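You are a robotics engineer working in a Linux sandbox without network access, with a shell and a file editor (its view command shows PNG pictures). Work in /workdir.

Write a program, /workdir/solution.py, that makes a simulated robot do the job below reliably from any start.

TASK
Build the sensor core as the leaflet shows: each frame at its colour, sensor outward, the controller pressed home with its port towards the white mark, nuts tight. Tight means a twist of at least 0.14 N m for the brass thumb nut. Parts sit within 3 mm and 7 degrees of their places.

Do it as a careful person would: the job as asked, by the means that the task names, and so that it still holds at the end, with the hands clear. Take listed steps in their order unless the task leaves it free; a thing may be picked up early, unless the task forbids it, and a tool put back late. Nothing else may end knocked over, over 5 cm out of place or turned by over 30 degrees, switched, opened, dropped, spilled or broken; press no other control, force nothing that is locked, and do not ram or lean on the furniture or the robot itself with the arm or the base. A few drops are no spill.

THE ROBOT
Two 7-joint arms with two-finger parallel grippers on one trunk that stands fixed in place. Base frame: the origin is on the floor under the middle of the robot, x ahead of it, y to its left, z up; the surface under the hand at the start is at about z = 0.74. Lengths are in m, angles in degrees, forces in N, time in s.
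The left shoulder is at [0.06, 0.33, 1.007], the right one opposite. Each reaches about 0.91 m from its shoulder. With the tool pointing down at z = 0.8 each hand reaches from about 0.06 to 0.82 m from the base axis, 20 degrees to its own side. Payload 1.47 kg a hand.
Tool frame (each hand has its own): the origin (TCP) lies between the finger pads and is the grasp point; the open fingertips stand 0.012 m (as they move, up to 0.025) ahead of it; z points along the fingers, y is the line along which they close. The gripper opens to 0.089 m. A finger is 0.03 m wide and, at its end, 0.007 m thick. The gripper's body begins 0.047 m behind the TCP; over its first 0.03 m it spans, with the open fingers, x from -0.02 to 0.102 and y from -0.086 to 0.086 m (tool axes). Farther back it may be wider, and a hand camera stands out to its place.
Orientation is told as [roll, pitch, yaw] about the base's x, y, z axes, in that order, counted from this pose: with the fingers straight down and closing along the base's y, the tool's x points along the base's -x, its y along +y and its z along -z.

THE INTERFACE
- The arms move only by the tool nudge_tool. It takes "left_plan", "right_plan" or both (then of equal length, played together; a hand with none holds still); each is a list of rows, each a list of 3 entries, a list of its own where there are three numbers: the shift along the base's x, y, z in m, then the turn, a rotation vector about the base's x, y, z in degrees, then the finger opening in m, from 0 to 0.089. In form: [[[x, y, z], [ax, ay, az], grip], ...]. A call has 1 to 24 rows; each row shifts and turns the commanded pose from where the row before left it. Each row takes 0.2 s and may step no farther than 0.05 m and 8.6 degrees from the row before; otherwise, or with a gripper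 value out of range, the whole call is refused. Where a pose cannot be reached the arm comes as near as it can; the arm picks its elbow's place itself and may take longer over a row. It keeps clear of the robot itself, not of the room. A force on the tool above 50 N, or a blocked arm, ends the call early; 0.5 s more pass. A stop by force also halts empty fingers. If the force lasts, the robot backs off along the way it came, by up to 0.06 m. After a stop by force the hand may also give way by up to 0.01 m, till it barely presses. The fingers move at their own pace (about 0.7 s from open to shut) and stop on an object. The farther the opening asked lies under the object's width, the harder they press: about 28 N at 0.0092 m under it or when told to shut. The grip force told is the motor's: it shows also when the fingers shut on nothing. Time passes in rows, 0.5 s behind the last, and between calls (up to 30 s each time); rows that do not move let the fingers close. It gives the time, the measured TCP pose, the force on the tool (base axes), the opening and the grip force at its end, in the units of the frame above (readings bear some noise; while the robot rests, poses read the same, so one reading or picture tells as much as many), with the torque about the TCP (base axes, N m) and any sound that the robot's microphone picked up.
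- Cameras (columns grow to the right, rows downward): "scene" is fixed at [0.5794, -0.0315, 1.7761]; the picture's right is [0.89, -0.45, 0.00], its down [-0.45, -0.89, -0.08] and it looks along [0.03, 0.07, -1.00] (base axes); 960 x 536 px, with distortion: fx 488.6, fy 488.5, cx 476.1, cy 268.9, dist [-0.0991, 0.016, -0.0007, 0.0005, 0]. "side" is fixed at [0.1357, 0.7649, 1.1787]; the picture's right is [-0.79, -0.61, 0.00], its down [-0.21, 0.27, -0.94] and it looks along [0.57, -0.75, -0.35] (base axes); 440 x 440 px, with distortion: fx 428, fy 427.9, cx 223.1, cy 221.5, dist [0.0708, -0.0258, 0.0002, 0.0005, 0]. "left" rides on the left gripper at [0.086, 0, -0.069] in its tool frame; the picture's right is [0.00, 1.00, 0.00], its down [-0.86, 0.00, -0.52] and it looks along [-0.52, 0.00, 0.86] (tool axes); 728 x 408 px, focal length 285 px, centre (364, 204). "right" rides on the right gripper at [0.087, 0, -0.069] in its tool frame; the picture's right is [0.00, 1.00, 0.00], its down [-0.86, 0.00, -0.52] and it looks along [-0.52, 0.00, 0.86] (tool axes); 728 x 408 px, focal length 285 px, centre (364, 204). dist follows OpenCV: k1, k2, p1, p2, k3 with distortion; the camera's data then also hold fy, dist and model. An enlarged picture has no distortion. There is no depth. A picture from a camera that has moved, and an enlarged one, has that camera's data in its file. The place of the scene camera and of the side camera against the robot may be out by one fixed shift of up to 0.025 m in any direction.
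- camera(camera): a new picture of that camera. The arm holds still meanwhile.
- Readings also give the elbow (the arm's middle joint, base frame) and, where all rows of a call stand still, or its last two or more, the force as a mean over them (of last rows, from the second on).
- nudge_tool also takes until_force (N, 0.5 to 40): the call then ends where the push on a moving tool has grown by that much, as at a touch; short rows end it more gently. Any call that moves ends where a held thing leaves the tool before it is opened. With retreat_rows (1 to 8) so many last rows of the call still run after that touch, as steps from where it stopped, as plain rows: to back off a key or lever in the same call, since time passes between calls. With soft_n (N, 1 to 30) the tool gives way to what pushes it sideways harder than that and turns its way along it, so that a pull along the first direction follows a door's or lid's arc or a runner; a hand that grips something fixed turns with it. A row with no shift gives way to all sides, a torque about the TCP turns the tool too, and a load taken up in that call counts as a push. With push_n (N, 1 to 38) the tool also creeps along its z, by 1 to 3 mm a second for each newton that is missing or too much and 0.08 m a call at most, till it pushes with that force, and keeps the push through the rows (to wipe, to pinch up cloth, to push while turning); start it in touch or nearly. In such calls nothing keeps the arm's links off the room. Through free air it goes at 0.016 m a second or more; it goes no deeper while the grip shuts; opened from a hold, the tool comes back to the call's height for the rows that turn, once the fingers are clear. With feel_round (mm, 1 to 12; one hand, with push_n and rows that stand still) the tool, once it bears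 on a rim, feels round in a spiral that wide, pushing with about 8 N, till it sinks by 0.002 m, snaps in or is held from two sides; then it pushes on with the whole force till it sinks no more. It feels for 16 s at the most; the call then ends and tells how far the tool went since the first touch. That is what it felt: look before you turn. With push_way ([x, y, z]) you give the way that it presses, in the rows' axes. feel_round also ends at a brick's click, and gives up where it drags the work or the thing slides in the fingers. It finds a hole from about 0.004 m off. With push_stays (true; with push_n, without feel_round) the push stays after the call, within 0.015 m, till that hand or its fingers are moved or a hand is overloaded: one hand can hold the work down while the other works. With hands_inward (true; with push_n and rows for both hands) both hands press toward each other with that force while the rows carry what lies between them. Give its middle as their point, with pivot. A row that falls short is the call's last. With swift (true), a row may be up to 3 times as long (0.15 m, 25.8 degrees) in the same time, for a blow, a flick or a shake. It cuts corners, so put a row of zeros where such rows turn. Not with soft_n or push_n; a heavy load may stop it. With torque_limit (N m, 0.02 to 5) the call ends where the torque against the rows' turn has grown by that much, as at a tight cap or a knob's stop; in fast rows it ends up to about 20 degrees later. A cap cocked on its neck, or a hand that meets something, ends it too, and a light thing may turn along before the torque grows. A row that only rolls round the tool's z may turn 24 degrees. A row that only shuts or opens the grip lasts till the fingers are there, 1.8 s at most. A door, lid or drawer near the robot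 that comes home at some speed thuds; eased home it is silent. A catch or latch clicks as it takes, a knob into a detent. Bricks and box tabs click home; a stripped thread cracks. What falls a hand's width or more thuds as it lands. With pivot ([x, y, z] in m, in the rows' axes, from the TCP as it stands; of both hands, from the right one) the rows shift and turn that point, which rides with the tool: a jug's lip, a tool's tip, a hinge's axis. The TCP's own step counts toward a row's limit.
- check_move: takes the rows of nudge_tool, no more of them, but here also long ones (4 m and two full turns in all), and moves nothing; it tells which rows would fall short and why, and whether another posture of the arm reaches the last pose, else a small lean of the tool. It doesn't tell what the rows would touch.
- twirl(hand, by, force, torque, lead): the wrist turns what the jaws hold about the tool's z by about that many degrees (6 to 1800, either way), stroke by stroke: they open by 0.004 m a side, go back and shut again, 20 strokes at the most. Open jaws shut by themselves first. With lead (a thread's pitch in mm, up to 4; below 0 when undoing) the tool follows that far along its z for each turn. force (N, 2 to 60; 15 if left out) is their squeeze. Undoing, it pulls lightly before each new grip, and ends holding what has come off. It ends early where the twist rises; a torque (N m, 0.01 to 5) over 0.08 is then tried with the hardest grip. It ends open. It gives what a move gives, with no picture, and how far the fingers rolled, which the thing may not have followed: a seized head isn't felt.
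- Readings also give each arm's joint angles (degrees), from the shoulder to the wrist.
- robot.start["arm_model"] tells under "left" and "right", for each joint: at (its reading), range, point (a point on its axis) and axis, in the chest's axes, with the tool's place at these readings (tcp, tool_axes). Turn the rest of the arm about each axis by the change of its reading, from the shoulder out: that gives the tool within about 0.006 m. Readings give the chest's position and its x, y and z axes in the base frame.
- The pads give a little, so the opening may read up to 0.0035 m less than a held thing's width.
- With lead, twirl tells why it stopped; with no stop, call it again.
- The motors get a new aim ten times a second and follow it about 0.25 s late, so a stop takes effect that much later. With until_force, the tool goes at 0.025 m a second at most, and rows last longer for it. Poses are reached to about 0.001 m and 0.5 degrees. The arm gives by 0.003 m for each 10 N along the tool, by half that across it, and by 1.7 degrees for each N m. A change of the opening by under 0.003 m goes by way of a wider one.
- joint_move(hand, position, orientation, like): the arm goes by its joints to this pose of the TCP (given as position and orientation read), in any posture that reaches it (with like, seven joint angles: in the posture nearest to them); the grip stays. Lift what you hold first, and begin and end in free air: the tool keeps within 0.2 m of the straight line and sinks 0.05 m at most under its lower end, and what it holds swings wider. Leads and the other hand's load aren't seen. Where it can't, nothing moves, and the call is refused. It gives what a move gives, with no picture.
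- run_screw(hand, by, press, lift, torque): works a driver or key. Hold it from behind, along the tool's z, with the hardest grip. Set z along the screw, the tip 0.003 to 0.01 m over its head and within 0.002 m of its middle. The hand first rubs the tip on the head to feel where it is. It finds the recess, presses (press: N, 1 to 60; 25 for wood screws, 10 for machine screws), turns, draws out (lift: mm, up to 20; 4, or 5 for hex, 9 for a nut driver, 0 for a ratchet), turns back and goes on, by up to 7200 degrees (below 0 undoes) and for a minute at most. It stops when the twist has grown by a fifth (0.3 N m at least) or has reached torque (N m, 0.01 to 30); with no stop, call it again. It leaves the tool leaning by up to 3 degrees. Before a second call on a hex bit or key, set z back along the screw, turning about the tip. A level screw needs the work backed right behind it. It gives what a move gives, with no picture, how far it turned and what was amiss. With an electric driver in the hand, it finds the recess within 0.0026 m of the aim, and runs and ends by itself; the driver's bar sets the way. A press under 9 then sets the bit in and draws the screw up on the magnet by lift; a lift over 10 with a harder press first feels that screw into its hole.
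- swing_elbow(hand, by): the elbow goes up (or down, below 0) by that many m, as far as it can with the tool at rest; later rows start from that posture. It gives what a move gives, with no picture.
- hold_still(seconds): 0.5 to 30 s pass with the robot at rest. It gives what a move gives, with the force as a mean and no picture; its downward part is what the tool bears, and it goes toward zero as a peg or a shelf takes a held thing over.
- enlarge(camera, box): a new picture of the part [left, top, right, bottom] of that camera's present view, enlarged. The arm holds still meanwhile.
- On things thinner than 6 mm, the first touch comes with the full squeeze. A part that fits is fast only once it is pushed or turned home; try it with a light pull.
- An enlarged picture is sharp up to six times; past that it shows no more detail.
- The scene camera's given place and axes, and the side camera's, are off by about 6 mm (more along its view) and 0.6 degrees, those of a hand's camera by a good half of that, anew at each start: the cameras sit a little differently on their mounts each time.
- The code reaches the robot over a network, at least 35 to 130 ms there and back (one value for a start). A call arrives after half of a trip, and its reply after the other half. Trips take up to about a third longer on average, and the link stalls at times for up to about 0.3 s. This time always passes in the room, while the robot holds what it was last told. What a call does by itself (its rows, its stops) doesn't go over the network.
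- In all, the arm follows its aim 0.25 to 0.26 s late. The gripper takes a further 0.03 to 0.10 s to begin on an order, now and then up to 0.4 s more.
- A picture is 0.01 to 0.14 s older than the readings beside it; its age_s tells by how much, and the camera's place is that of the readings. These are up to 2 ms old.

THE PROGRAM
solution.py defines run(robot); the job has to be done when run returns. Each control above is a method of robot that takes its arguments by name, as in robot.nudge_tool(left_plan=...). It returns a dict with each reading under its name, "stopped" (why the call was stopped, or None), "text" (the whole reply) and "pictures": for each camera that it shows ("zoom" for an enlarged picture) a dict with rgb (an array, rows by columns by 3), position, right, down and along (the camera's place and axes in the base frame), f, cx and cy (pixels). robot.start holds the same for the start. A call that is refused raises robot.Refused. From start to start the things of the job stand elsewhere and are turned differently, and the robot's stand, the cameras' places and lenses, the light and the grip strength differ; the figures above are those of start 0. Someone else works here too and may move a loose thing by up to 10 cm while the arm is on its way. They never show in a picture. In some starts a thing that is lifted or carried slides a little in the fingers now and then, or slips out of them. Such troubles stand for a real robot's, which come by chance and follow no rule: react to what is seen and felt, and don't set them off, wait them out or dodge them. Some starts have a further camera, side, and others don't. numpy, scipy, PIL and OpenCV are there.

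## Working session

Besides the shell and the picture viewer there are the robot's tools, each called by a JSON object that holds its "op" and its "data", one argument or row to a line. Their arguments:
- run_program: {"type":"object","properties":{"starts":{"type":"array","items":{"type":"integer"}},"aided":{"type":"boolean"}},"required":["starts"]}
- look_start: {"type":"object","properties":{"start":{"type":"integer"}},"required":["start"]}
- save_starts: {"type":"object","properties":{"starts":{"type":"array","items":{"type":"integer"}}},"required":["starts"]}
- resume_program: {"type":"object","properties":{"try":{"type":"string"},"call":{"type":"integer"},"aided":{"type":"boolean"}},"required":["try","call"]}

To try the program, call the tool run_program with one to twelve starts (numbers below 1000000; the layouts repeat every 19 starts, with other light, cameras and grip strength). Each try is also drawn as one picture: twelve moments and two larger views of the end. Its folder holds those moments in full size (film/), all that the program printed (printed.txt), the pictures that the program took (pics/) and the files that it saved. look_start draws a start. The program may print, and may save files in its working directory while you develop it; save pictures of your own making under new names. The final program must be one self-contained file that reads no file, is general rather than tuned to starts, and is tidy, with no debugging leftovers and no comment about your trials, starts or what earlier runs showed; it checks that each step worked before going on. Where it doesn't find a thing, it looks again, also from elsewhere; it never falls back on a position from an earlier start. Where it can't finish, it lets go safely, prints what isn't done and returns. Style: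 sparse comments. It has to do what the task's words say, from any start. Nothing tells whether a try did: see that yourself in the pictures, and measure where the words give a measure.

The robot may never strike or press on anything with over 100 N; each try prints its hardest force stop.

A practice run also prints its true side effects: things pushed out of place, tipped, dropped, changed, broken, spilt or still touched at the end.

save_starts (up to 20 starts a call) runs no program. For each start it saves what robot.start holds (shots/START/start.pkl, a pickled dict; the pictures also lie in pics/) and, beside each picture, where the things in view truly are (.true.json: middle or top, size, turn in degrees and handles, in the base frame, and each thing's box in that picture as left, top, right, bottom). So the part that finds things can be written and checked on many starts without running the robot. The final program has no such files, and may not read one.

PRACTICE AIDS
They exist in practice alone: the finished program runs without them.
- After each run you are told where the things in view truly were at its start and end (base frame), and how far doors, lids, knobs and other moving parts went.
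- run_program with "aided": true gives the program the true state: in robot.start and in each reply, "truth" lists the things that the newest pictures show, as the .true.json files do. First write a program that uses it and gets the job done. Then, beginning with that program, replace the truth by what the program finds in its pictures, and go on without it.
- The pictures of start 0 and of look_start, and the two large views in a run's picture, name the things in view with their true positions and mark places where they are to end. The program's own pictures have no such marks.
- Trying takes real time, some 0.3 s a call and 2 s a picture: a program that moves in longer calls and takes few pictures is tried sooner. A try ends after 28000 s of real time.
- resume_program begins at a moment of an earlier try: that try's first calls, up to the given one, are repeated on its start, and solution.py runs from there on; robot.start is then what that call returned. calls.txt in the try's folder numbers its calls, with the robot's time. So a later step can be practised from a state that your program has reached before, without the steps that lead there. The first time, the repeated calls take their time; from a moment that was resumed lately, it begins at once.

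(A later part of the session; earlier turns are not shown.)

```bash
cd /workdir && cat src/e_kinds.py src/f_bench.py
```

```text
# ---------------------------------------------------------------- the kinds of things

@dataclass(frozen=True)
class Pinch:
    """A place to grip, in mm: the fingers close along `across` with their tips `depth` past the centre."""
    centre: tuple
    across: tuple
    width: float
    depth: float
    cost: float = 0


@dataclass(eq=False)
class Kind:
    """A rest is a pose in which the thing can lie on the table; after `period` degrees it looks the same."""
    name: str
    shape: Shape
    period: float
    rests: list
    pinches: tuple = ()

    @property
    def stable(self):
        return [rest for rest in self.rests if np.abs(rest[2, :3]).max() > 0.99]

    def tipping(self, rest):
        """From how far off a rest the thing still drops back into it, with a good margin."""
        corners = apply(rest, self.shape.corners)
        return 0.55 * np.degrees(np.arctan2(np.ptp(corners[:, :2], axis=0).min(), np.ptp(corners[:, 2])))

    def headings(self, rest, step):
        period = self.period if abs(rest[2, 2]) > 0.99 else 360
        return np.linspace(0, period, int(period / step) + 1, endpoint=False)


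@dataclass(eq=False)
class Thing:
    kind: Kind
    T: np.ndarray
    score: float = 0.0
    measured: bool = False
    seated: bool = False

    @property
    def body(self):
        return self.kind.shape, self.T

    @property
    def middle(self):
        return apply(self.T, self.kind.shape.middle)

    @property
    def corners(self):
        return apply(self.T, self.kind.shape.corners)


def resting(shape, turn=(0, 0, 0), height=0.0):
    R = rot(turn)
    middle = R @ shape.middle
    return pose(R, (-middle[0], -middle[1], height * MM - (shape.corners @ R[2]).min()))


def kind(name, shape, period, rests, *pinches):
    return Kind(name, shape, period, [resting(shape, *rest) for rest in rests], pinches)


def all_round(height, width, depth, step):
    return [Pinch((0, 0, height), tuple(towards(a)), width, depth) for a in range(0, 180, step)]


X, Y, Z = (1, 0, 0), (0, 1, 0), (0, 0, 1)
UPRIGHT, RAISED, FLIPPED = ((0, 0, 0), 0), ((0, 0, 0), 8), ((180, 0, 0), 0)
BASE = kind("base", base_shape(), 360, [UPRIGHT], Pinch((-38.5, 0, 33), X, 6.8, 9), Pinch((38.5, 0, 33), X, 6.8, 9))
BATTERY = kind("battery", battery_shape(), 360, [UPRIGHT], Pinch((0, 0, 10.5), Y, 27.4, 5), Pinch((0, 0, 10.5), X, 62.4, 5, 20))
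MOTOR = kind("motor", motor_shape(), 180, [UPRIGHT], *all_round(13, 34.8, 6, 90))
DECK = kind("deck", deck_shape(), 360, [((0, 0, 0), 10), UPRIGHT],
            Pinch((0, 0, 7), Y, 29, 3.5), Pinch((0, 0, 0.8), Y, 44, 3, 8),
            Pinch((0, 12.75, 7), X, 40, 2.5, 15), Pinch((0, -12.75, 7), X, 40, 2.5, 15))
CONTROLLER = kind("controller", controller_shape(), 360, [UPRIGHT],
                  Pinch((0, 0, 8.8), Y, 29.1, 4), Pinch((0.2, 0, 9.5), X, 52.2, 4.5, 20))
POSTS = kind("post", post_shape(), 90, [RAISED], *all_round(70, 17.8, 10, 90))
FRAMES = {colour: kind(f"{colour} frame", frame_shape(colour), 360, [((90, 0, 0), 4.3)], Pinch((0, 37.3, 0), Z, 2, 10))
          for colour in SIDES}
TOP = kind("top frame", top_shape(), 90, [UPRIGHT], *all_round(19, 22, 9, 45))
NUT = kind("nut", nut_shape(), 1, [UPRIGHT, RAISED, FLIPPED, ((48, 0, 0), 0), ((90, 0, 0), 0)], *all_round(8, 22, 4, 15))
STAND = kind("stand", stand_shape(), 360, [UPRIGHT])
RACK = kind("rack", rack_shape(), 180, [UPRIGHT])

LEVEL, FREE = (5, 5, 0.05, 0.02, 0.02, 5), (4, 4, 4, 5, 5, 5)


def judged(kind, T, views, hiders=(), play=LEVEL, reaches=(1.6, 1.0, 0.6)):
    """The thing as fitted from that pose, scored by its edges and its colours."""
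    edges, T = fit(kind.shape, T, views, play, hiders=hiders, reaches=reaches)
    return Thing(kind, T, np.sqrt(edges * max(0.0, tint(kind.shape, T, views, hiders))))


def levelled(thing):
    """The pose without the small tilt that a fit leaves on a thing that rests."""
    for rest in thing.kind.stable:
        up = thing.T[:3, :3] @ rest[2, :3]
        if between(up, EZ) < np.degrees(0.0009 / thing.kind.shape.radius):
            return turned(thing.T, np.degrees(np.cross(up, EZ)), thing.middle)
    return thing.T


def refined(kind, T, views, span, turns, hiders=(), play=LEVEL, step=0.0015):
    """The best fit near a pose, within a span and over the given turns about the vertical."""
    middle = apply(T, kind.shape.middle)
    poses = [turned(T, EZ * angle, middle) for angle in turns]
    found = sweep(kind.shape, poses, views, grid(span, step), step, hiders, keep=min(3, len(poses)))
    return max((judged(kind, T, views, hiders, play) for _, T in found), key=lambda thing: thing.score)


def search(kind, view, centre, span, rests=None, keep=3, hiders=()):
    """Things of a kind in a picture, the likeliest first."""
    fine, found = np.degrees(0.0025 / kind.shape.radius), []
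    for rest in kind.rests[:1] if rests is None else rests:
        seeds = spots(kind.shape, rest, kind.headings(rest, max(6, 1.5 * fine)), view, centre, span, keep)
        for score, T in seeds:
            if score > 0.55 * seeds[0][0]:
                turns = kind.headings(rest, fine)
                if kind.shape.radius > 0.085:
                    turns = np.arange(-6, 7) * fine
                found.append(refined(kind, T, [view], 0.009, turns, hiders))
    return sorted(found, key=lambda thing: -thing.score)


@dataclass(frozen=True, eq=False)
class Step:
    """A part's seat in the core, how far above it the fit begins (mm), and the tool's greatest lean there."""
    kind: Kind
    seat: np.ndarray
    entry: float
    lean: float

    def seats(self):
        return [self.seat @ at(yaw=a) for a in range(0, 360, max(15, int(self.kind.period)))]


RODS = quarters([ROD, ROD])
STEPS = [
    Step(BATTERY, at(0, -19, PLATE - 1), 4.3, 20),
    Step(MOTOR, at(0, 19.5, PLATE - 1), 4.3, 20),
    Step(DECK, at(0, 0, SUPPORT), 5.7, 16),
    Step(CONTROLLER, at(0, 0, SUPPORT + 4.6), 5.5, 8),
    *(Step(POSTS, at(x, y, PLATE), ROD_TIP - PLATE, 50) for x, y in RODS),
    *(Step(FRAMES[colour], at(yaw=SIDES[colour] + 90) @ at(0, -ROD, PLATE + 41.5) @ pose(rot(EX * 90)), 72.5, 50)
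      for colour in ("blue", "green", "red", "yellow")),
    Step(TOP, at(0, 0, PLATE + POST), ROD_TIP - PLATE - POST, 20),
    *(Step(NUT, at(x, y, PLATE + POST + 3), ROD_TIP - PLATE - POST - 3, 6) for x, y in RODS),
]

# ---------------------------------------------------------------- finding things

AREA = (0.58, 0.02), (0.33, 0.55)
WANTED = {BASE: 1, STAND: 1, RACK: 1, TOP: 1, DECK: 1, BATTERY: 1, MOTOR: 1, CONTROLLER: 1, NUT: 4}


def ball(middle, radius):
    return middle + np.vstack([np.eye(3), -np.eye(3)]) * radius


def around(points, margin):
    return np.vstack([points + shift for shift in ball(0, margin)])


class Bench:
    """What lies where, and how the arms get about among it."""

    def __init__(self, robot):
        readings = dict(robot.start)
        self.robot, self.arms = robot, [Arm(robot, readings, name) for name in ("left", "right")]
        self.things, self.phantoms, self.core, self.scene_shift = [], [], None, np.zeros(3)

    def other(self, arm):
        return self.arms[arm is self.arms[0]]

    def nearest(self, point):
        return min(self.arms, key=lambda arm: norm(arm.shoulder - point))

    def loose(self, kind):
        return [thing for thing in self.things if thing.kind is kind and not thing.seated]

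    def near(self, point, reach, *but):
        return [thing.body for thing in self.things
                if thing not in but and norm(thing.middle - point) < reach + thing.kind.shape.radius]

    def clearance(self, points, *but):
        """How near the points come to any thing, up to 30 mm."""
        least = 0.03
        for thing in self.things:
            close = points[np.linalg.norm(points - thing.middle, axis=1) < thing.kind.shape.radius + least]
            if thing not in but and len(close):
                least = min(least, thing.kind.shape.gap(apply(inv(thing.T), close)))
        return least

    def above_all(self, arm, T):
        """The pose raised till the hand and its load pass over everything."""
        tops = [thing.corners[:, 2].max() for thing in self.things if thing is not arm.load]
        points = apply(T, arm.hand[0].corners)
        if arm.load:
            points = np.vstack([points, apply(T @ arm.held, arm.load.kind.shape.corners)])
        return lifted(T, max(0, max([TABLE + ROD_TIP * MM, *tops]) + 0.022 - points[:, 2].min()))

    def rise(self, arm, more=0.0):
        top = lifted(self.above_all(arm, lifted(arm.aim, -more)), more)
        if top[2, 3] - arm.aim[2, 3] > 0.003:
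            arm.move(top, step=0.015 if arm.load else 0.03)

    def travel(self, arm, goal):
        """Up, across and carefully down."""
        self.rise(arm)
        over = self.above_all(arm, goal)
        line = [self.above_all(arm, T) for T in arm.line(arm.aim, over, 0.025 if arm.load else 0.035)]
        stopped = None
        while line and not stopped:
            stage = 6 if min(arm.elbow(T)[1] for T in line) < -0.3 else 12
            arm.tuck(line[:stage][-1])
            stopped, line = arm.play(arm.rows(arm.aim, line[:stage])), line[stage:]
        if not stopped and over[2, 3] - goal[2, 3] > 0.003:
            stopped = arm.move(goal, step=0.01, until_force=8)
        shift, turn = arm.miss(goal, np.zeros(3))
        if stopped or norm(shift) > 0.012 or norm(turn) > 3:
            note("short", shift * 1e3, turn, arm.read("joint angles"), arm.wrist(goal), arm.stretch(goal), arm.readings["text"][:200])  #dbg
            arm.aim = arm.T
            raise Trouble(f"the {arm.name} hand did not get there")

    def park(self, arm):
        if norm(arm.T[:3, 3] - arm.home[:3, 3]) > 0.02:
            self.rise(arm, 0.04)
            if not arm.fold(arm.home, 10):
                self.travel(arm, arm.home)

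    def look(self, arm, point, wrists, distance, slant, zoom=None, **style):
        """A view of the point with the first of these windings of the wrist that the arm can take."""
        for more, wrist in product((0, 12, 24), wrists):
            T = stance(point, heading(arm.shoulder - point) + arm.side * wrist, distance, slant + more, **style)
            if arm.reaches(T) and arm.reaches(self.above_all(arm, T)):
                self.travel(arm, self.above_all(arm, T))
                return arm.view(zoom)
        raise Trouble(f"the {arm.name} hand cannot look there")

    def overview(self):
        for arm in self.arms:
            self.park(arm)
        picture = self.robot.start["pictures"]["scene"]
        whole = View(picture, shifted(camera_pose(picture), self.scene_shift))
        tiles = []
        for (x0, x1), (y0, y1) in product(((0.24, 0.62), (0.53, 0.91)), ((-0.56, -0.12), (-0.2, 0.24), (0.16, 0.6))):
            box = zoom_box(whole.project(np.c_[rect(x0, x1, y0, y1), [TABLE] * 4]), whole.size)
            tiles.append(self.robot.enlarge(camera="scene", box=box)["pictures"]["zoom"])
        keep("overview", tiles=tiles)  #dbg
        return stitched(tiles, whole.camera)

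    def lookouts(self):
        """Views of the whole table: from above, and then from either hand."""
        yield self.overview(), *AREA
        for wrists, x, y in product(((50, 70), (300, 280)), (0.68, 0.44), (-0.12, -0.34, 0.12, 0.36)):
            point = np.array([x, y, TABLE])
            arm = self.nearest(point)
            self.park(self.other(arm))
            yield self.look(arm, point, wrists, 0.36, 22, ball(point, 0.17)), point[:2], 0.17

    def is_new(self, thing, *but):
        """Whether a sighting is neither a thing that is known already nor a part of one."""
        for other in self.things + self.phantoms:
            if other in but:
                continue
            if other.kind is thing.kind and norm(other.middle - thing.middle) < 0.016:
                return False
            shape = other.kind.shape
            inside = np.abs(apply(inv(other.T), thing.middle) - shape.middle) < shape.corners.max(0) - shape.middle
            if other in self.things and not other.measured and other.kind is not STAND and inside[:2].all():
                return False
        return True

    def notice(self, kind, view, centre, span, rests=None):
        missing = WANTED.get(kind, 4 if kind is POSTS else 1) - sum(thing.kind is kind for thing in self.things)
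        for thing in search(kind, view, centre, span, rests, keep=2 * missing + 2):
            if missing and thing.score > 0.4 and self.is_new(thing):
                note("noticed", thing)  #dbg
                self.things.append(thing)
                missing -= 1

    def review(self, view, point, *but):
        """Corrects the places of the things near a point that were only seen from afar."""
        for thing in self.things:
            if not thing.measured and thing not in but and norm(thing.middle - point) < 0.13 + thing.kind.shape.radius:
                better = refined(thing.kind, thing.T, [view], 0.015, (-2, 0, 2), self.near(thing.middle, 0.06, thing))
                if better.score > 0.5:
                    thing.T, thing.measured = better.T, True

    def locate(self, thing):
        """Measures a thing from two sides, also if it has moved a little; tells whether it is there."""
        kind, arm = thing.kind, self.nearest(thing.middle)
        self.park(self.other(arm))
        slant = 44 if kind in FRAMES.values() and abs(thing.T[2, 2]) < 0.5 else 24
        wide = self.look(arm, thing.middle, (55, 40, 75), 0.3, slant, ball(thing.middle, kind.shape.radius + 0.11))
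        self.review(wide, thing.middle, thing)
        hiders = self.near(thing.middle, 0.1, thing)
        turns = [a + b for a in (0, 180)[:1 + (kind.period == 360)] for b in (-4, 0, 4)]
        guesses = [refined(kind, thing.T, [wide], 0.02, turns, hiders)]
        if kind is NUT:
            guesses += search(kind, wide, thing.middle, 0.02, kind.rests, 1, hiders)
        if max(guess.score for guess in guesses) < 0.55:
            guesses += search(kind, wide, thing.middle, 0.13, kind.rests, 3, self.near(thing.middle, 0.2, thing))
        guesses = sorted((g for g in guesses if g.score > 0.25 and self.is_new(g, thing)), key=lambda g: -g.score)
        snap("wide", [wide], guesses[:1], [thing])  #dbg
        if not guesses:
            return False
        middle = guesses[0].middle
        hiders = self.near(middle, 0.1, thing)
        close = self.look(arm, middle, (140, 120, 300, 312), 0.26, slant, around(guesses[0].corners, 0.015))
        best = max((refined(kind, guess.T, [wide, close], 0.006, turns[1::3], hiders, FREE)
                    for guess in guesses[:5] if norm(guess.middle - middle) < 0.02), key=lambda g: g.score)
        note("located", best, "from", guesses[:3], "was", thing)  #dbg
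        snap("close", [wide, close], [best])  #dbg
        if best.score < 0.45:
            return False
        thing.T, thing.score, thing.measured = levelled(best), best.score, True
        return True

    def find(self, kind):
        """A loose thing of that kind, measured from close by."""
        lookouts = self.lookouts()
        while True:
            for thing in sorted(self.loose(kind), key=lambda thing: -thing.score):
                if self.locate(thing):
                    return thing
                self.things.remove(thing)
                self.phantoms.append(thing)
            lookout = next(lookouts, None)
            if lookout is None:
                self.phantoms = []
                raise Lost(f"the {kind.name} is nowhere to be seen")
            self.notice(kind, *lookout, kind.rests)

    def move_core(self, T):
        change = T @ inv(self.core.T)
        for thing in self.things:
            if thing.seated:
                thing.T = change @ thing.T

    def calibrate(self, arm):
        """Finds how the hand's camera really sits, and where the base really is."""
        self.park(self.other(arm))
        for attempt in range(3):
            core, middle = self.core, self.core.middle - EZ * 0.025
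            wide = self.look(arm, middle, (55 + 15 * attempt, 40), 0.36, 22, ball(middle, 0.2))
            guesses = [refined(BASE, core.T, [wide], 0.035, (-3, 0, 3), step=0.002)]
            if guesses[0].score < 0.5:
                guesses += search(BASE, wide, middle, 0.14)
            guess = max(guesses, key=lambda g: g.score)
            middle, views = guess.middle - EZ * 0.025, []
            for wrist, distance, slant, off_axis, aside in ((45, 0.27, 14, 24, 22), (95, 0.36, 38, 22, -18),
                                                            (160, 0.27, 12, 12, 0), (230, 0.3, 20, 26, 20),
                                                            (280, 0.28, 30, 12, -22), (310, 0.38, 36, 24, 0)):
                wrists = [wrist + (a if wrist > 180 else -a) for a in (0, 20, 40, 60, 80)] + [50, 305]
                views.append(self.look(arm, middle, wrists, distance, slant, around(guess.corners, 0.008),
                                       off_axis=off_axis, aside=aside))
            change, T = calibrate(BASE.shape, pose(rz(heading(guess.T[:3, 0])), (*guess.T[:2, 3], TABLE)), views)
            scores = [agreement(BASE.shape, T, [view]) for view in views]
            note("calibrated", arm.name, change, T, np.round(scores, 2))  #dbg
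            snap("calib", views, [Thing(BASE, T)])  #dbg
            self.move_core(T)
            if min(scores) > 0.45:
                arm.mount = arm.mount @ change
                return
        raise Trouble(f"the {arm.name} camera does not agree with itself")

    def survey(self):
        """Finds the base and all that is in plain sight, and makes sure of the cameras."""
        for view, centre, span in self.lookouts():
            for kind in WANTED:
                self.notice(kind, view, centre, span)
            if all(self.loose(kind) for kind in (BASE, STAND, RACK)):
                break
        else:
            raise Lost("the base, the posts or the frames are nowhere to be seen")
        (self.core,), (stand,), (rack,) = (self.loose(kind) for kind in (BASE, STAND, RACK))
        self.core.seated = self.core.measured = True
        self.things += [Thing(POSTS, stand.T @ at(24, y, 8), 0.6) for y in (72, 24, -24, -72)]
        slots = [rack.T @ at(0, y, 45.8) @ pose(rot(EX * 90)) for y in (-66, -22, 22, 66)]
        self.things += [Thing(kind, T, 0.6) for kind, T in zip(FRAMES.values(), slots)]
        snap("survey", [view], self.things)  #dbg
        seen, arm = self.core.T, self.nearest(self.core.middle)
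        self.calibrate(arm)
        shift = (self.core.T - seen)[:3, 3] * (1, 1, 0)
        if norm(shift) < 0.035:
            self.scene_shift = shift
            for thing in self.things:
                if thing is not self.core:
                    thing.T = shifted(thing.T, shift)
        right = self.arms[1]
        right.wall = min(right.wall, *(thing.middle[1] - 0.15 for thing in self.things if thing.score > 0.6))
        return arm

    def sort_frames(self):
        """Tells which frame stands in which slot of the rack."""
        frames = [thing for thing in self.things if thing.kind in FRAMES.values()]
        middle = np.mean([frame.middle for frame in frames], 0)
        arm = self.nearest(middle)
        self.park(self.other(arm))
        views = [self.look(arm, middle, wrists, 0.34, 36, ball(middle, 0.12)) for wrists in ((45, 60), (110, 90, 300))]
        (rack,) = self.loose(RACK)
        change = refined(RACK, rack.T, views, 0.02, (-2, 0, 2), [frame.body for frame in frames]).T @ inv(rack.T)
        for thing in (rack, *frames):
            thing.T = change @ thing.T
        tints = []
        for frame in frames:
            hiders = self.near(middle, 0.1, frame)
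            poses = [frame.T, turned(frame.T, EZ * 180, frame.middle)]
            frame.T = fit(frame.kind.shape, sweep(frame.kind.shape, poses, views, grid(0.006, 0.001), 0.001, hiders, 1)[0][1],
                          views, FREE, hiders=hiders)[1]
            tints.append({kind: tint(kind.shape, frame.T, views, hiders) for kind in FRAMES.values()})
        order = max(permutations(FRAMES.values()), key=lambda kinds: sum(t[k] for t, k in zip(tints, kinds)))
        for frame, kind in zip(frames, order):
            frame.kind, frame.measured = kind, True
        note("frames", frames, [np.round(list(t.values()), 2) for t in tints])  #dbg
        snap("frames", views, [*frames, rack])  #dbg
```

```bash
cd /workdir && cat src/g_hands.py src/h_build.py
```

```text
# ---------------------------------------------------------------- handling things

SPARE, RELEASE = 14 * MM, 8 * MM
LEANS = (0, 7, -7, 14, -14, 21, -21, 28, -28, 36, -36, 45, -45, 60, -60)


@dataclass(eq=False)
class Grasp:
    """`held` is the thing's pose in the tool frame."""
    arm: Arm
    pinch: Pinch
    held: np.ndarray
    cost: float


def lean_of(T):
    return between(T[:3, 2], -EZ)


def upturn(kind, T):
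    """By how many degrees a thing is tipped from the way it should stand."""
    return between(T[2, :3], kind.rests[0][2, :3])


def hand_points(T, opening):
    points = apply(T, hand_shape(round(opening / MM)).skin)
    return points[points[:, 2] < TABLE + 0.16]


class Handler(Bench):
    """Picks things up and puts them down."""

    def __init__(self, robot):
        super().__init__(robot)
        self.tried = []

    def in_reach(self, arm, T, height):
        return arm.reaches(T) and arm.reaches(lifted(T, height))

    def grasps(self, thing):
        """The ways in which a hand can reach round the thing as it lies."""
        for pinch, flip, lean in product(thing.kind.pinches, (1, -1), LEANS):
            y = flip * thing.T[:3, :3] @ pinch.across
            if abs(y[2]) > 0.15:
                continue
            z = rot(y * lean) @ unit(y * y[2] - EZ)
            x = np.cross(y, z)
            for share, aside in product((1, 0.55, 0), (0, 5, -5, 10, -10)):
                tips = apply(thing.T, np.array(pinch.centre) * MM) + (z * pinch.depth * share + x * aside) * MM
                T = pose(np.c_[x, y, z], tips - z * fingertip(pinch.width * MM))
                if apply(T, hand_shape(round(pinch.width)).corners)[:, 2].min() < TABLE + 0.0015:
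                    continue
                cost = abs(lean) + 40 * (1 - share) + 2 * abs(aside) + pinch.cost
                for arm in self.arms:
                    if self.in_reach(arm, T, 0.13):
                        yield Grasp(arm, pinch, inv(T) @ thing.T, cost + 40 * arm.stretch(T))

    def room(self, thing, grasp):
        """The open hand's distance from the other things, or -1 if it would be on the thing itself."""
        T, opening = thing.T @ inv(grasp.held), grasp.pinch.width * MM + SPARE
        points = hand_points(T, opening)
        if thing.kind.shape.gap(apply(inv(thing.T), points)) < 0.001:
            return -1
        return self.clearance(points, thing)

    def target(self, arm, thing, pinch, held, step):
        """The best of the part's like seats for a hand that holds it so, with its cost; or None."""
        options = []
        for seat in step.seats():
            T = self.core.T @ seat @ inv(held)
            lean = lean_of(T)
            if lean < step.lean + 1 and self.in_reach(arm, T, 0.135):
                options.append((2 * lean + abs(arm.wrist(T) - 170) / 30 + 40 * arm.stretch(T), seat, T))
        for cost, seat, T in sorted(options, key=lambda option: option[0]):
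            if self.clearance(hand_points(T, pinch.width * MM + RELEASE), thing) > 0.001:
                return cost, seat
        return None

    def laying(self, kind, pinch, held):
        """The best way to lay down a thing held so: the cost, and the tool's pose over the origin."""
        options, hand = [], hand_shape(round(pinch.width))
        upright = np.degrees(np.arctan2(*(held[:3, :3] @ kind.rests[0][2, :3])[[0, 2]] * (1, -1)))
        for lean in (*range(-30, 66, 5), np.clip(upright, -30, 65)):
            T = pose(rot(-EY * lean) @ DOWN)
            part = T @ held
            low = apply(part, kind.shape.corners)[:, 2].min()
            fall = max(0, low + 0.0015 - apply(T, hand.corners)[:, 2].min())
            off, rest = min(((between(part[2, :3], rest[2, :3]), rest) for rest in kind.stable), key=lambda o: o[0])
            if fall < 0.004 and off < kind.tipping(rest):
                cost = abs(lean) / 2 + 2 * off + 8000 * fall + 3 * upturn(kind, rest)
                options.append((cost, shifted(T, (*-apply(part, kind.shape.middle)[:2], TABLE + fall - low))))
        return min(options, key=lambda option: option[0], default=None)

    def choose(self, thing, step):
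        """A grasp that takes the thing to its seat, or else to where it can be gripped anew."""
        grasps, best = sorted(self.grasps(thing), key=lambda grasp: grasp.cost), (np.inf, None)
        for direct in (True, False):
            for grasp in grasps:
                if grasp.cost + (0 if direct else 100) >= best[0]:
                    break
                onward = (self.target(grasp.arm, thing, grasp.pinch, grasp.held, step) if direct
                          else self.laying(thing.kind, grasp.pinch, grasp.held))
                if onward is None:
                    continue
                cost = grasp.cost + onward[0] + (0 if direct else 100)
                cost += 25 * sum(np.abs(grasp.held - held).max() < 0.1 for held in self.tried)
                if cost < best[0] and (room := self.room(thing, grasp)) > 0.0015:
                    best = min(best, (cost + 4000 * max(0, 0.008 - room), grasp), key=lambda option: option[0])
        if best[1] is None:
            raise Trouble(f"the {thing.kind.name} cannot be gripped where it lies")
        note("grasp", best[1].arm.name, round(best[0]), best[1].pinch, thing.T @ inv(best[1].held), len(grasps))  #dbg
        self.tried.append(best[1].held)
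        return best[1]

    def pick(self, thing, grasp):
        arm, pinch = grasp.arm, grasp.pinch
        self.park(self.other(arm))
        self.rise(arm)
        arm.fingers(pinch.width * MM + SPARE)
        self.travel(arm, self.above_all(arm, thing.T @ inv(grasp.held)))
        view = arm.view(around(thing.corners, 0.008))
        score, T = fit(thing.kind.shape, thing.T, [view], (1, 1, 0.05, 0.02, 0.02, 0.5),
                       hiders=self.near(thing.middle, 0.1, thing))
        note("before pick", score, (T - thing.T)[:3, 3] * 1e3)  #dbg
        snap("pick", [view], [Thing(thing.kind, T)])  #dbg
        if score < 0.3:
            raise Trouble(f"the {thing.kind.name} is no longer where it was")
        thing.T = T
        goal, tips = thing.T @ inv(grasp.held), EZ * fingertip(pinch.width * MM)
        over = thing.corners[:, 2].max() + 0.006 - apply(goal, arm.hand[0].corners)[:, 2].min()
        over = min(over, 0.03)
        stopped = arm.move(lifted(goal, over), step=0.01, until_force=8)
        if not stopped:
            arm.settle(lifted(goal, over), tips, 0.001)
            stopped = arm.steer(*arm.miss(lifted(goal, 0.001), tips), tips, int(over / 0.003) + 1, until_force=6)
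        if stopped and arm.miss(goal, tips)[0][2] < -0.002:
            raise Trouble(f"the fingers met something beside the {thing.kind.name}")
        arm.settle(goal, tips)
        note("at grasp", *arm.miss(goal, tips), arm.force)  #dbg
        arm.fingers(0)
        note("gripped", arm.gap * 1e3, arm.force)  #dbg
        if not -0.0045 < arm.gap - pinch.width * MM < 0.003 or arm.gap < 0.0006:
            raise Trouble(f"the fingers did not close on the {thing.kind.name}")
        held = inv(arm.T) @ thing.T
        across, centre = held[:3, :3] @ pinch.across, apply(held, np.array(pinch.centre) * MM)
        held = turned(held, np.degrees(np.cross(across, EY * np.sign(across[1]))), centre)
        arm.load, arm.pinch, arm.held = thing, pinch, shifted(held, -EY * centre[1])

    def check_hold(self, arm):
        arm.load.T = arm.T @ arm.held
        if not arm.holds:
            raise Trouble(f"the {arm.load.kind.name} slipped out of the fingers")

    def lift(self, arm):
        if arm.move(lifted(arm.aim, 0.025), step=0.005, until_force=25):
            self.check_hold(arm)
            raise Trouble(f"the {arm.load.kind.name} does not come free")
        self.rise(arm)
        note("lifted", arm.gap * 1e3, arm.force)  #dbg
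        self.check_hold(arm)

    def release(self, arm):
        arm.load.T = arm.T @ arm.held
        arm.load = None
        arm.fingers(arm.pinch.width * MM + RELEASE)
        arm.move(lifted(arm.aim, 0.03), step=0.008)
        self.rise(arm)

    def lower(self, arm, goal):
        """Brings a held thing down on to the table and lets go."""
        self.travel(arm, lifted(goal, 0.015))
        self.check_hold(arm)
        arm.settle(lifted(goal, 0.015), within=0.0015)
        arm.steer(-EZ * 0.018, np.zeros(3), np.zeros(3), 12, until_force=4)
        note("laid", *arm.miss(goal, np.zeros(3)), arm.force)  #dbg
        self.release(arm)

    def set_down(self, arm):
        """Lays the held thing on a free spot from which it can go to its seat."""
        thing = arm.load
        laying = self.laying(thing.kind, arm.pinch, arm.held)
        if laying is None:
            raise Trouble(f"the {thing.kind.name} cannot be laid down")
        options = []
        for x, y in product(np.arange(0.36, 0.68, 0.02), np.arange(-0.36, 0.37, 0.02)):
            spot = np.array([x, y, TABLE + 0.005])
            room = self.clearance(spot + grid(thing.kind.shape.radius + 0.015, 0.008), thing)
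            if room > 0.004:
                far = max(norm(other.shoulder - spot) for other in self.arms)
                options.append((norm(spot - thing.middle) + 3 * max(0, far - 0.66) - 6 * room, x, y))
        for _, x, y in sorted(options)[:80]:
            azimuth = heading((x, y, 0) - arm.shoulder)
            for wrist in (90, 60, 120, 270, 240, 300, 180, 35):
                T = pose(rz(azimuth + arm.side * wrist), (x, y, 0)) @ laying[1]
                if self.in_reach(arm, T, 0.13) and self.clearance(hand_points(T, arm.gap + SPARE), thing) > 0.012:
                    return self.lower(arm, T)
        raise Trouble(f"there is no room to lay the {thing.kind.name} down")

    def place_core(self, arm):
        """Brings the base to where the hands can build on it, unless it stands there."""
        core = self.core
        supplies = [[t.middle for t in self.things if t.kind in kinds and not t.seated] for kinds in ([POSTS], FRAMES.values())]

        def fault(T):
            rods = apply(T, np.c_[RODS, [0] * 4] * MM)
            able = [a for a in self.arms if np.linalg.norm((rods - a.shoulder)[:, :2], axis=1).max() < 0.675]
            for group in supplies:
                if not any(all(norm((p - a.shoulder)[:2]) < 0.69 for p in group) for a in able):
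                    return np.inf
            return 0.12 * (2 - len(able))

        if fault(core.T) == 0:
            return
        options, foot = [(fault(core.T), None)], np.c_[np.array(list(product(np.linspace(-0.07, 0.07, 15), repeat=2))), [0.006] * 225]
        for x, y, turn in product(np.arange(0.38, 0.62, 0.01), np.arange(-0.2, 0.21, 0.01), (0, 20, -20, 40, -40)):
            T = pose(rz(turn) @ core.T[:3, :3], (x, y, core.T[2, 3]))
            cost = fault(T) + 0.3 * norm(T[:3, 3] - core.T[:3, 3]) + abs(turn) / 4000 + 0.02
            if cost < options[0][0]:
                options.append((cost, T))
        best = options[0]
        for cost, T in sorted(options[1:], key=lambda option: option[0]):
            if cost >= best[0]:
                break
            room = self.clearance(apply(T, foot), core)
            if room > 0.008 and cost + 3 * (0.03 - room) < best[0]:
                best = cost + 3 * (0.03 - room), T
        note("core to", best)  #dbg
        if best[1] is None:
            if best[0] == np.inf:
                raise Trouble("there is no free place within reach for the base")
            return
        for grasp in sorted(self.grasps(core), key=lambda grasp: grasp.cost + 100 * (grasp.arm is not arm)):
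            if self.in_reach(grasp.arm, best[1] @ inv(grasp.held), 0.13) and self.room(core, grasp) > 0.002:
                self.pick(core, grasp)
                self.lift(grasp.arm)
                return self.lower(grasp.arm, best[1] @ inv(grasp.arm.held))
        raise Trouble("the base cannot be gripped where it stands")

# ---------------------------------------------------------------- building

class Builder(Handler):
    def watch(self, arm, thing, zoom):
        """A view of the core from the side, by the hand that is not at work."""
        eye, point, options = self.other(arm), thing.middle, []
        for azimuth, slant in product(range(50, 171, 15), (50, 62)):
            T = stance(point, eye.side * azimuth, 0.38, slant, 27)
            if eye.reaches(T) and (self.above_all(eye, T) == T).all():
                flat = abs(towards(eye.side * azimuth) @ arm.T[:3, 1])
                options.append((abs(azimuth - 100) / 90 + abs(slant - 62) / 100 + abs(flat - 0.75), T))
        if not options:
            return []
        T = min(options, key=lambda option: option[0])[1]
        if norm(eye.T[:3, 3] - T[:3, 3]) > 0.06:
            eye.fingers(OPEN)
            try:
                self.travel(eye, T)
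            except Trouble:
                return []
        view = eye.view(zoom)
        view.hiders.append(arm.hand)
        return [view]

    def measure_core(self, views, thing):
        hiders = self.near(self.core.middle, 0.15, self.core)
        found = judged(BASE, self.core.T, views, hiders, reaches=(2.5, 1.6, 1.0, 0.6, 0.4))
        if found.score < 0.5:
            found = refined(BASE, self.core.T, views, 0.012, range(-8, 9, 2), hiders)
        note("core", found, (found.middle - self.core.middle) * 1e3)  #dbg
        if found.score < 0.4:
            raise Trouble("the base is no longer where it was")
        self.move_core(found.T)

    def inspect(self, arm):
        """Measures the held thing and the core from both hands."""
        thing, shape = arm.load, arm.load.kind.shape
        self.check_hold(arm)
        zoom = np.vstack([around(thing.corners, 0.01), self.core.corners])
        views = [arm.view(zoom), *self.watch(arm, thing, zoom)]
        self.check_hold(arm)
        self.measure_core(views, thing)
        hiders, axes = self.near(thing.middle, 0.15, thing), arm.T[:3, :3]
        pivot = apply(thing.T, np.array(arm.pinch.centre) * MM)
        fine = np.degrees(0.002 / shape.radius)
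        poses = [turned(thing.T, axes[:, 1] * a, pivot) for a in np.arange(-6, 7) * min(fine, 4)]
        starts = [thing.T] + [T for _, T in sweep(shape, poses, views, grid(0.012, 0.001, axes[:, 0], axes[:, 2]), 0.001, hiders, 2)]
        score, T = max((fit(shape, T, views, (3, 0.4, 3, 1, 4, 1), axes, pivot, hiders) for T in starts), key=lambda f: f[0])
        note("in hand", round(score, 2), apply(inv(arm.T), apply(T, np.array(arm.pinch.centre) * MM)) * 1e3 - apply(inv(arm.T), pivot) * 1e3, rotvec(T[:3, :3] @ thing.T[:3, :3].T) @ axes)  #dbg
        snap("held", views, [Thing(thing.kind, T), self.core])  #dbg
        if score < 0.35:
            raise Trouble(f"the {thing.kind.name} cannot be made out in the fingers")
        if thing.kind in FRAMES.values():
            T = max(T, T @ pose(rot(EY * 180)), key=lambda P: tint(shape, P, views, hiders) + 0.1 * (P is T))
        thing.T, arm.held = T, inv(arm.T) @ T
        for other in self.things:
            if thing.kind is CONTROLLER and other.kind is DECK:
                other.T = judged(DECK, other.T, views, [thing.body, self.core.body]).T

    def bring(self, arm, step):
        """Carries the held part over its seat and returns the seat; None if it cannot go there as it is held."""
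        for _ in range(3):
            target, held = self.target(arm, arm.load, arm.pinch, arm.held, step), arm.held
            if target is None:
                return None
            self.travel(arm, lifted(self.core.T @ target[1] @ inv(held), step.entry * MM + 0.016))
            self.inspect(arm)
            corners = arm.load.kind.shape.corners
            if np.abs(apply(held, corners) - apply(arm.held, corners)).max() < 0.004:
                return target[1]
        raise Trouble(f"the {arm.load.kind.name} keeps shifting in the fingers")

    def feel_in(self, arm, goal, foot, entry, deep):
        """Lowers a part from just above its fit till it is `deep` into it, sliding about where it bears on the rim."""
        tare, misses = arm.force, 0
        for _ in range(60):
            shift, turn = arm.miss(goal, foot)
            push = arm.force - tare
            depth = entry + shift[2]
            note("  feel", round(depth * 1e3, 1), shift[:2] * -1e3, turn, push)  #dbg
            if depth > deep:
                return
            if push[2] > 2.5:
                misses += 1
            aside = 0.35 * MM * np.sqrt(max(0, misses - 3)) * towards(137.5 * misses)
            sink = -1.2 * MM if push[2] < 2.5 else 0 if push[2] < 6 else MM
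            arm.steer((0.8 * (shift + aside) + 0.1 * MM * push) * (1, 1, 0) + EZ * sink, turn, foot)
            self.check_hold(arm)
        raise Trouble(f"the {arm.load.kind.name} does not go in")

    def slide_home(self, arm, goal, foot, press):
        """Follows the fit down, giving way sideways, till the part bears on its seat."""
        tare = arm.force
        for _ in range(30):
            shift, turn = arm.miss(goal, foot)
            push = arm.force - tare
            note("  slide", round(shift[2] * 1e3, 1), shift[:2] * -1e3, turn, push)  #dbg
            if push[2] > press or shift[2] > 0.004:
                return
            down = np.clip(-shift[2] - 0.002, 0.0015, 0.012)
            arm.steer((0.5 * shift + 0.12 * MM * push) * (1, 1, 0) - EZ * down, turn, foot, int(down / 0.003) + 1,
                      until_force=press + 4)
            self.check_hold(arm)

    def plug(self, arm, goal, foot, entry):
        """Sets the pins squarely on their sockets and presses them in."""
        tare = arm.force
        for _ in range(40):
            shift, turn = arm.miss(goal, foot)
            push = arm.force - tare
            note("  peck", round((entry + shift[2]) * 1e3, 1), shift[:2] * -1e3, turn, push)  #dbg
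            square = norm(shift[:2]) < 0.5 * MM
            if square and (push[2] > 2.5 or entry + shift[2] > 0.002):
                break
            arm.steer(0.7 * shift * (1, 1, 0) + EZ * (1.5 * MM if push[2] > 2 else -MM), turn, foot)
        for _ in range(25):
            shift, turn = arm.miss(goal, foot)
            push = arm.force - tare
            note("  plug", round((entry + shift[2]) * 1e3, 1), shift[:2] * -1e3, turn, push, arm.read("torque"))  #dbg
            if push[2] > 15 or shift[2] > 0.001:
                break
            arm.steer(0.1 * MM * push * (1, 1, 0) - EZ * 0.002, turn, foot)

    def press(self, arm, seat):
        """Presses the controller home with shut fingers."""
        tips = EZ * fingertip(0)
        yaw = min((heading(seat[:3, 0]) + a for a in (0, 180)), key=lambda yaw: abs(wrap(yaw - split(arm.T)[1])))
        goal = tool(apply(seat, np.array([-3, 0, 12.7]) * MM) + tips, yaw)
        arm.fingers(0)
        self.travel(arm, lifted(goal, 0.012))
        arm.settle(lifted(goal, 0.007), tips, 0.001)
        tare = arm.force
        for _ in range(14):
            shift, turn = arm.miss(goal, tips)
            push = arm.force - tare
            note("  press", shift * -1e3, push)  #dbg
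            if push[2] > 24:
                break
            arm.steer(0.1 * MM * push * (1, 1, 0) - EZ * 0.003, turn, tips, 2)
        arm.steer(EZ * 0.03, np.zeros(3), tips, 4)
        self.rise(arm)
        arm.fingers(0.05)

    def insert(self, arm, step, seat):
        thing, entry, place = arm.load, step.entry * MM, self.core.T @ seat
        if thing.kind is CONTROLLER:
            place = next(other.T for other in self.things if other.kind is DECK) @ inv(STEPS[2].seat) @ seat
        goal = place @ inv(arm.held)
        foot = apply(arm.held, (0, -0.03, 0) if thing.kind in FRAMES.values() else np.zeros(3))
        arm.steer(*arm.miss(lifted(goal, entry + 0.003), foot), foot, 4, until_force=6)
        arm.settle(lifted(goal, entry + 0.002), foot)
        if thing.kind is NUT:
            self.screw(arm, goal, foot, entry)
        elif thing.kind is CONTROLLER:
            self.plug(arm, goal, foot, entry)
            self.release(arm)
            self.press(arm, place)
        else:
            self.feel_in(arm, goal, foot, entry, min(0.003, entry - 0.001))
            self.slide_home(arm, goal, foot, 6)
            self.release(arm)

    def screw(self, arm, goal, foot, entry):
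        tare = arm.force
        for _ in range(14):
            shift, turn = arm.miss(goal, foot)
            push = arm.force - tare
            note("  nut", round((entry + shift[2]) * 1e3, 1), shift[:2] * -1e3, turn, push)  #dbg
            if push[2] > 4:
                break
            arm.steer(0.8 * shift * (1, 1, 0) - EZ * 0.001, turn, foot)
        for _ in range(5):
            reply = arm.call("twirl", hand=arm.name, by=900, lead=1, torque=0.22)
            shift, turn = arm.miss(goal, foot)
            note("twirl", shift * 1e3, turn, arm.wrist(arm.T), reply["stopped"], reply["text"])  #dbg
            if reply["stopped"]:
                break
        arm.aim = arm.T
        self.release(arm)

    def confirm(self, arm, thing, seat):
        """Whether the thing is seen to sit on its seat."""
        zoom = np.vstack([around(thing.corners, 0.01), self.core.corners])
        views = [arm.view(zoom), *self.watch(arm, thing, zoom)]
        self.measure_core(views, thing)
        home, hiders = self.core.T @ seat, self.near(thing.middle, 0.15, thing)
        found = max((judged(thing.kind, T, views, hiders, (2, 2, 2, 3, 3, 3)) for T in (home, thing.T)), key=lambda t: t.score)
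        thing.T = found.T
        off = inv(home) @ found.T
        note("confirm", found, off[:3, 3] * 1e3, rotvec(off[:3, :3]))  #dbg
        snap("confirm", views, [found, self.core])  #dbg
        return found.score > 0.35 and norm(off[:3, 3]) < 0.002 and norm(rotvec(off[:3, :3])) < 5

    def recover(self, step):
        """Gets the hands clear after a move that did not work, and lays down what they still hold."""
        for arm in self.arms:
            arm.aim = arm.T
            if arm.load and arm.holds:
                self.lift(arm)
                self.set_down(arm)
            elif arm.T[2, 3] < self.above_all(arm, arm.T)[2, 3] - 0.003:
                arm.fingers(max(arm.grip, arm.gap + RELEASE))
                arm.move(lifted(arm.aim, 0.03), step=0.008)
                self.rise(arm)
            arm.load = None

    def install(self, step):
        self.tried = []
        for _ in range(5):
            try:
                thing = self.find(step.kind)
                grasp = self.choose(thing, step)
                arm = grasp.arm
                self.pick(thing, grasp)
                self.lift(arm)
                seat = self.bring(arm, step)
                if seat is None:
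                    self.set_down(arm)
                    continue
                self.insert(arm, step, seat)
                if not self.confirm(arm, thing, seat):
                    print("UNCONFIRMED", thing.kind.name)  #dbg
                thing.seated = True
                return
            except Trouble as trouble:
                print(f"Trying again: {trouble}")
                note("TROUBLE", trouble)  #dbg
                self.recover(step)
        raise Lost(f"the {step.kind.name} is not in its place")

    def build(self):
        arm = self.survey()
        self.sort_frames()
        self.place_core(arm)
        self.calibrate(self.other(arm))
        for step in STEPS:
            note("==== step", step.kind.name)  #dbg
            self.install(step)


def run(robot):
    builder = Builder(robot)
    begin(builder)  #dbg
    try:
        builder.build()
    except (Trouble, Lost) as trouble:
        print("Not done:", trouble)
```

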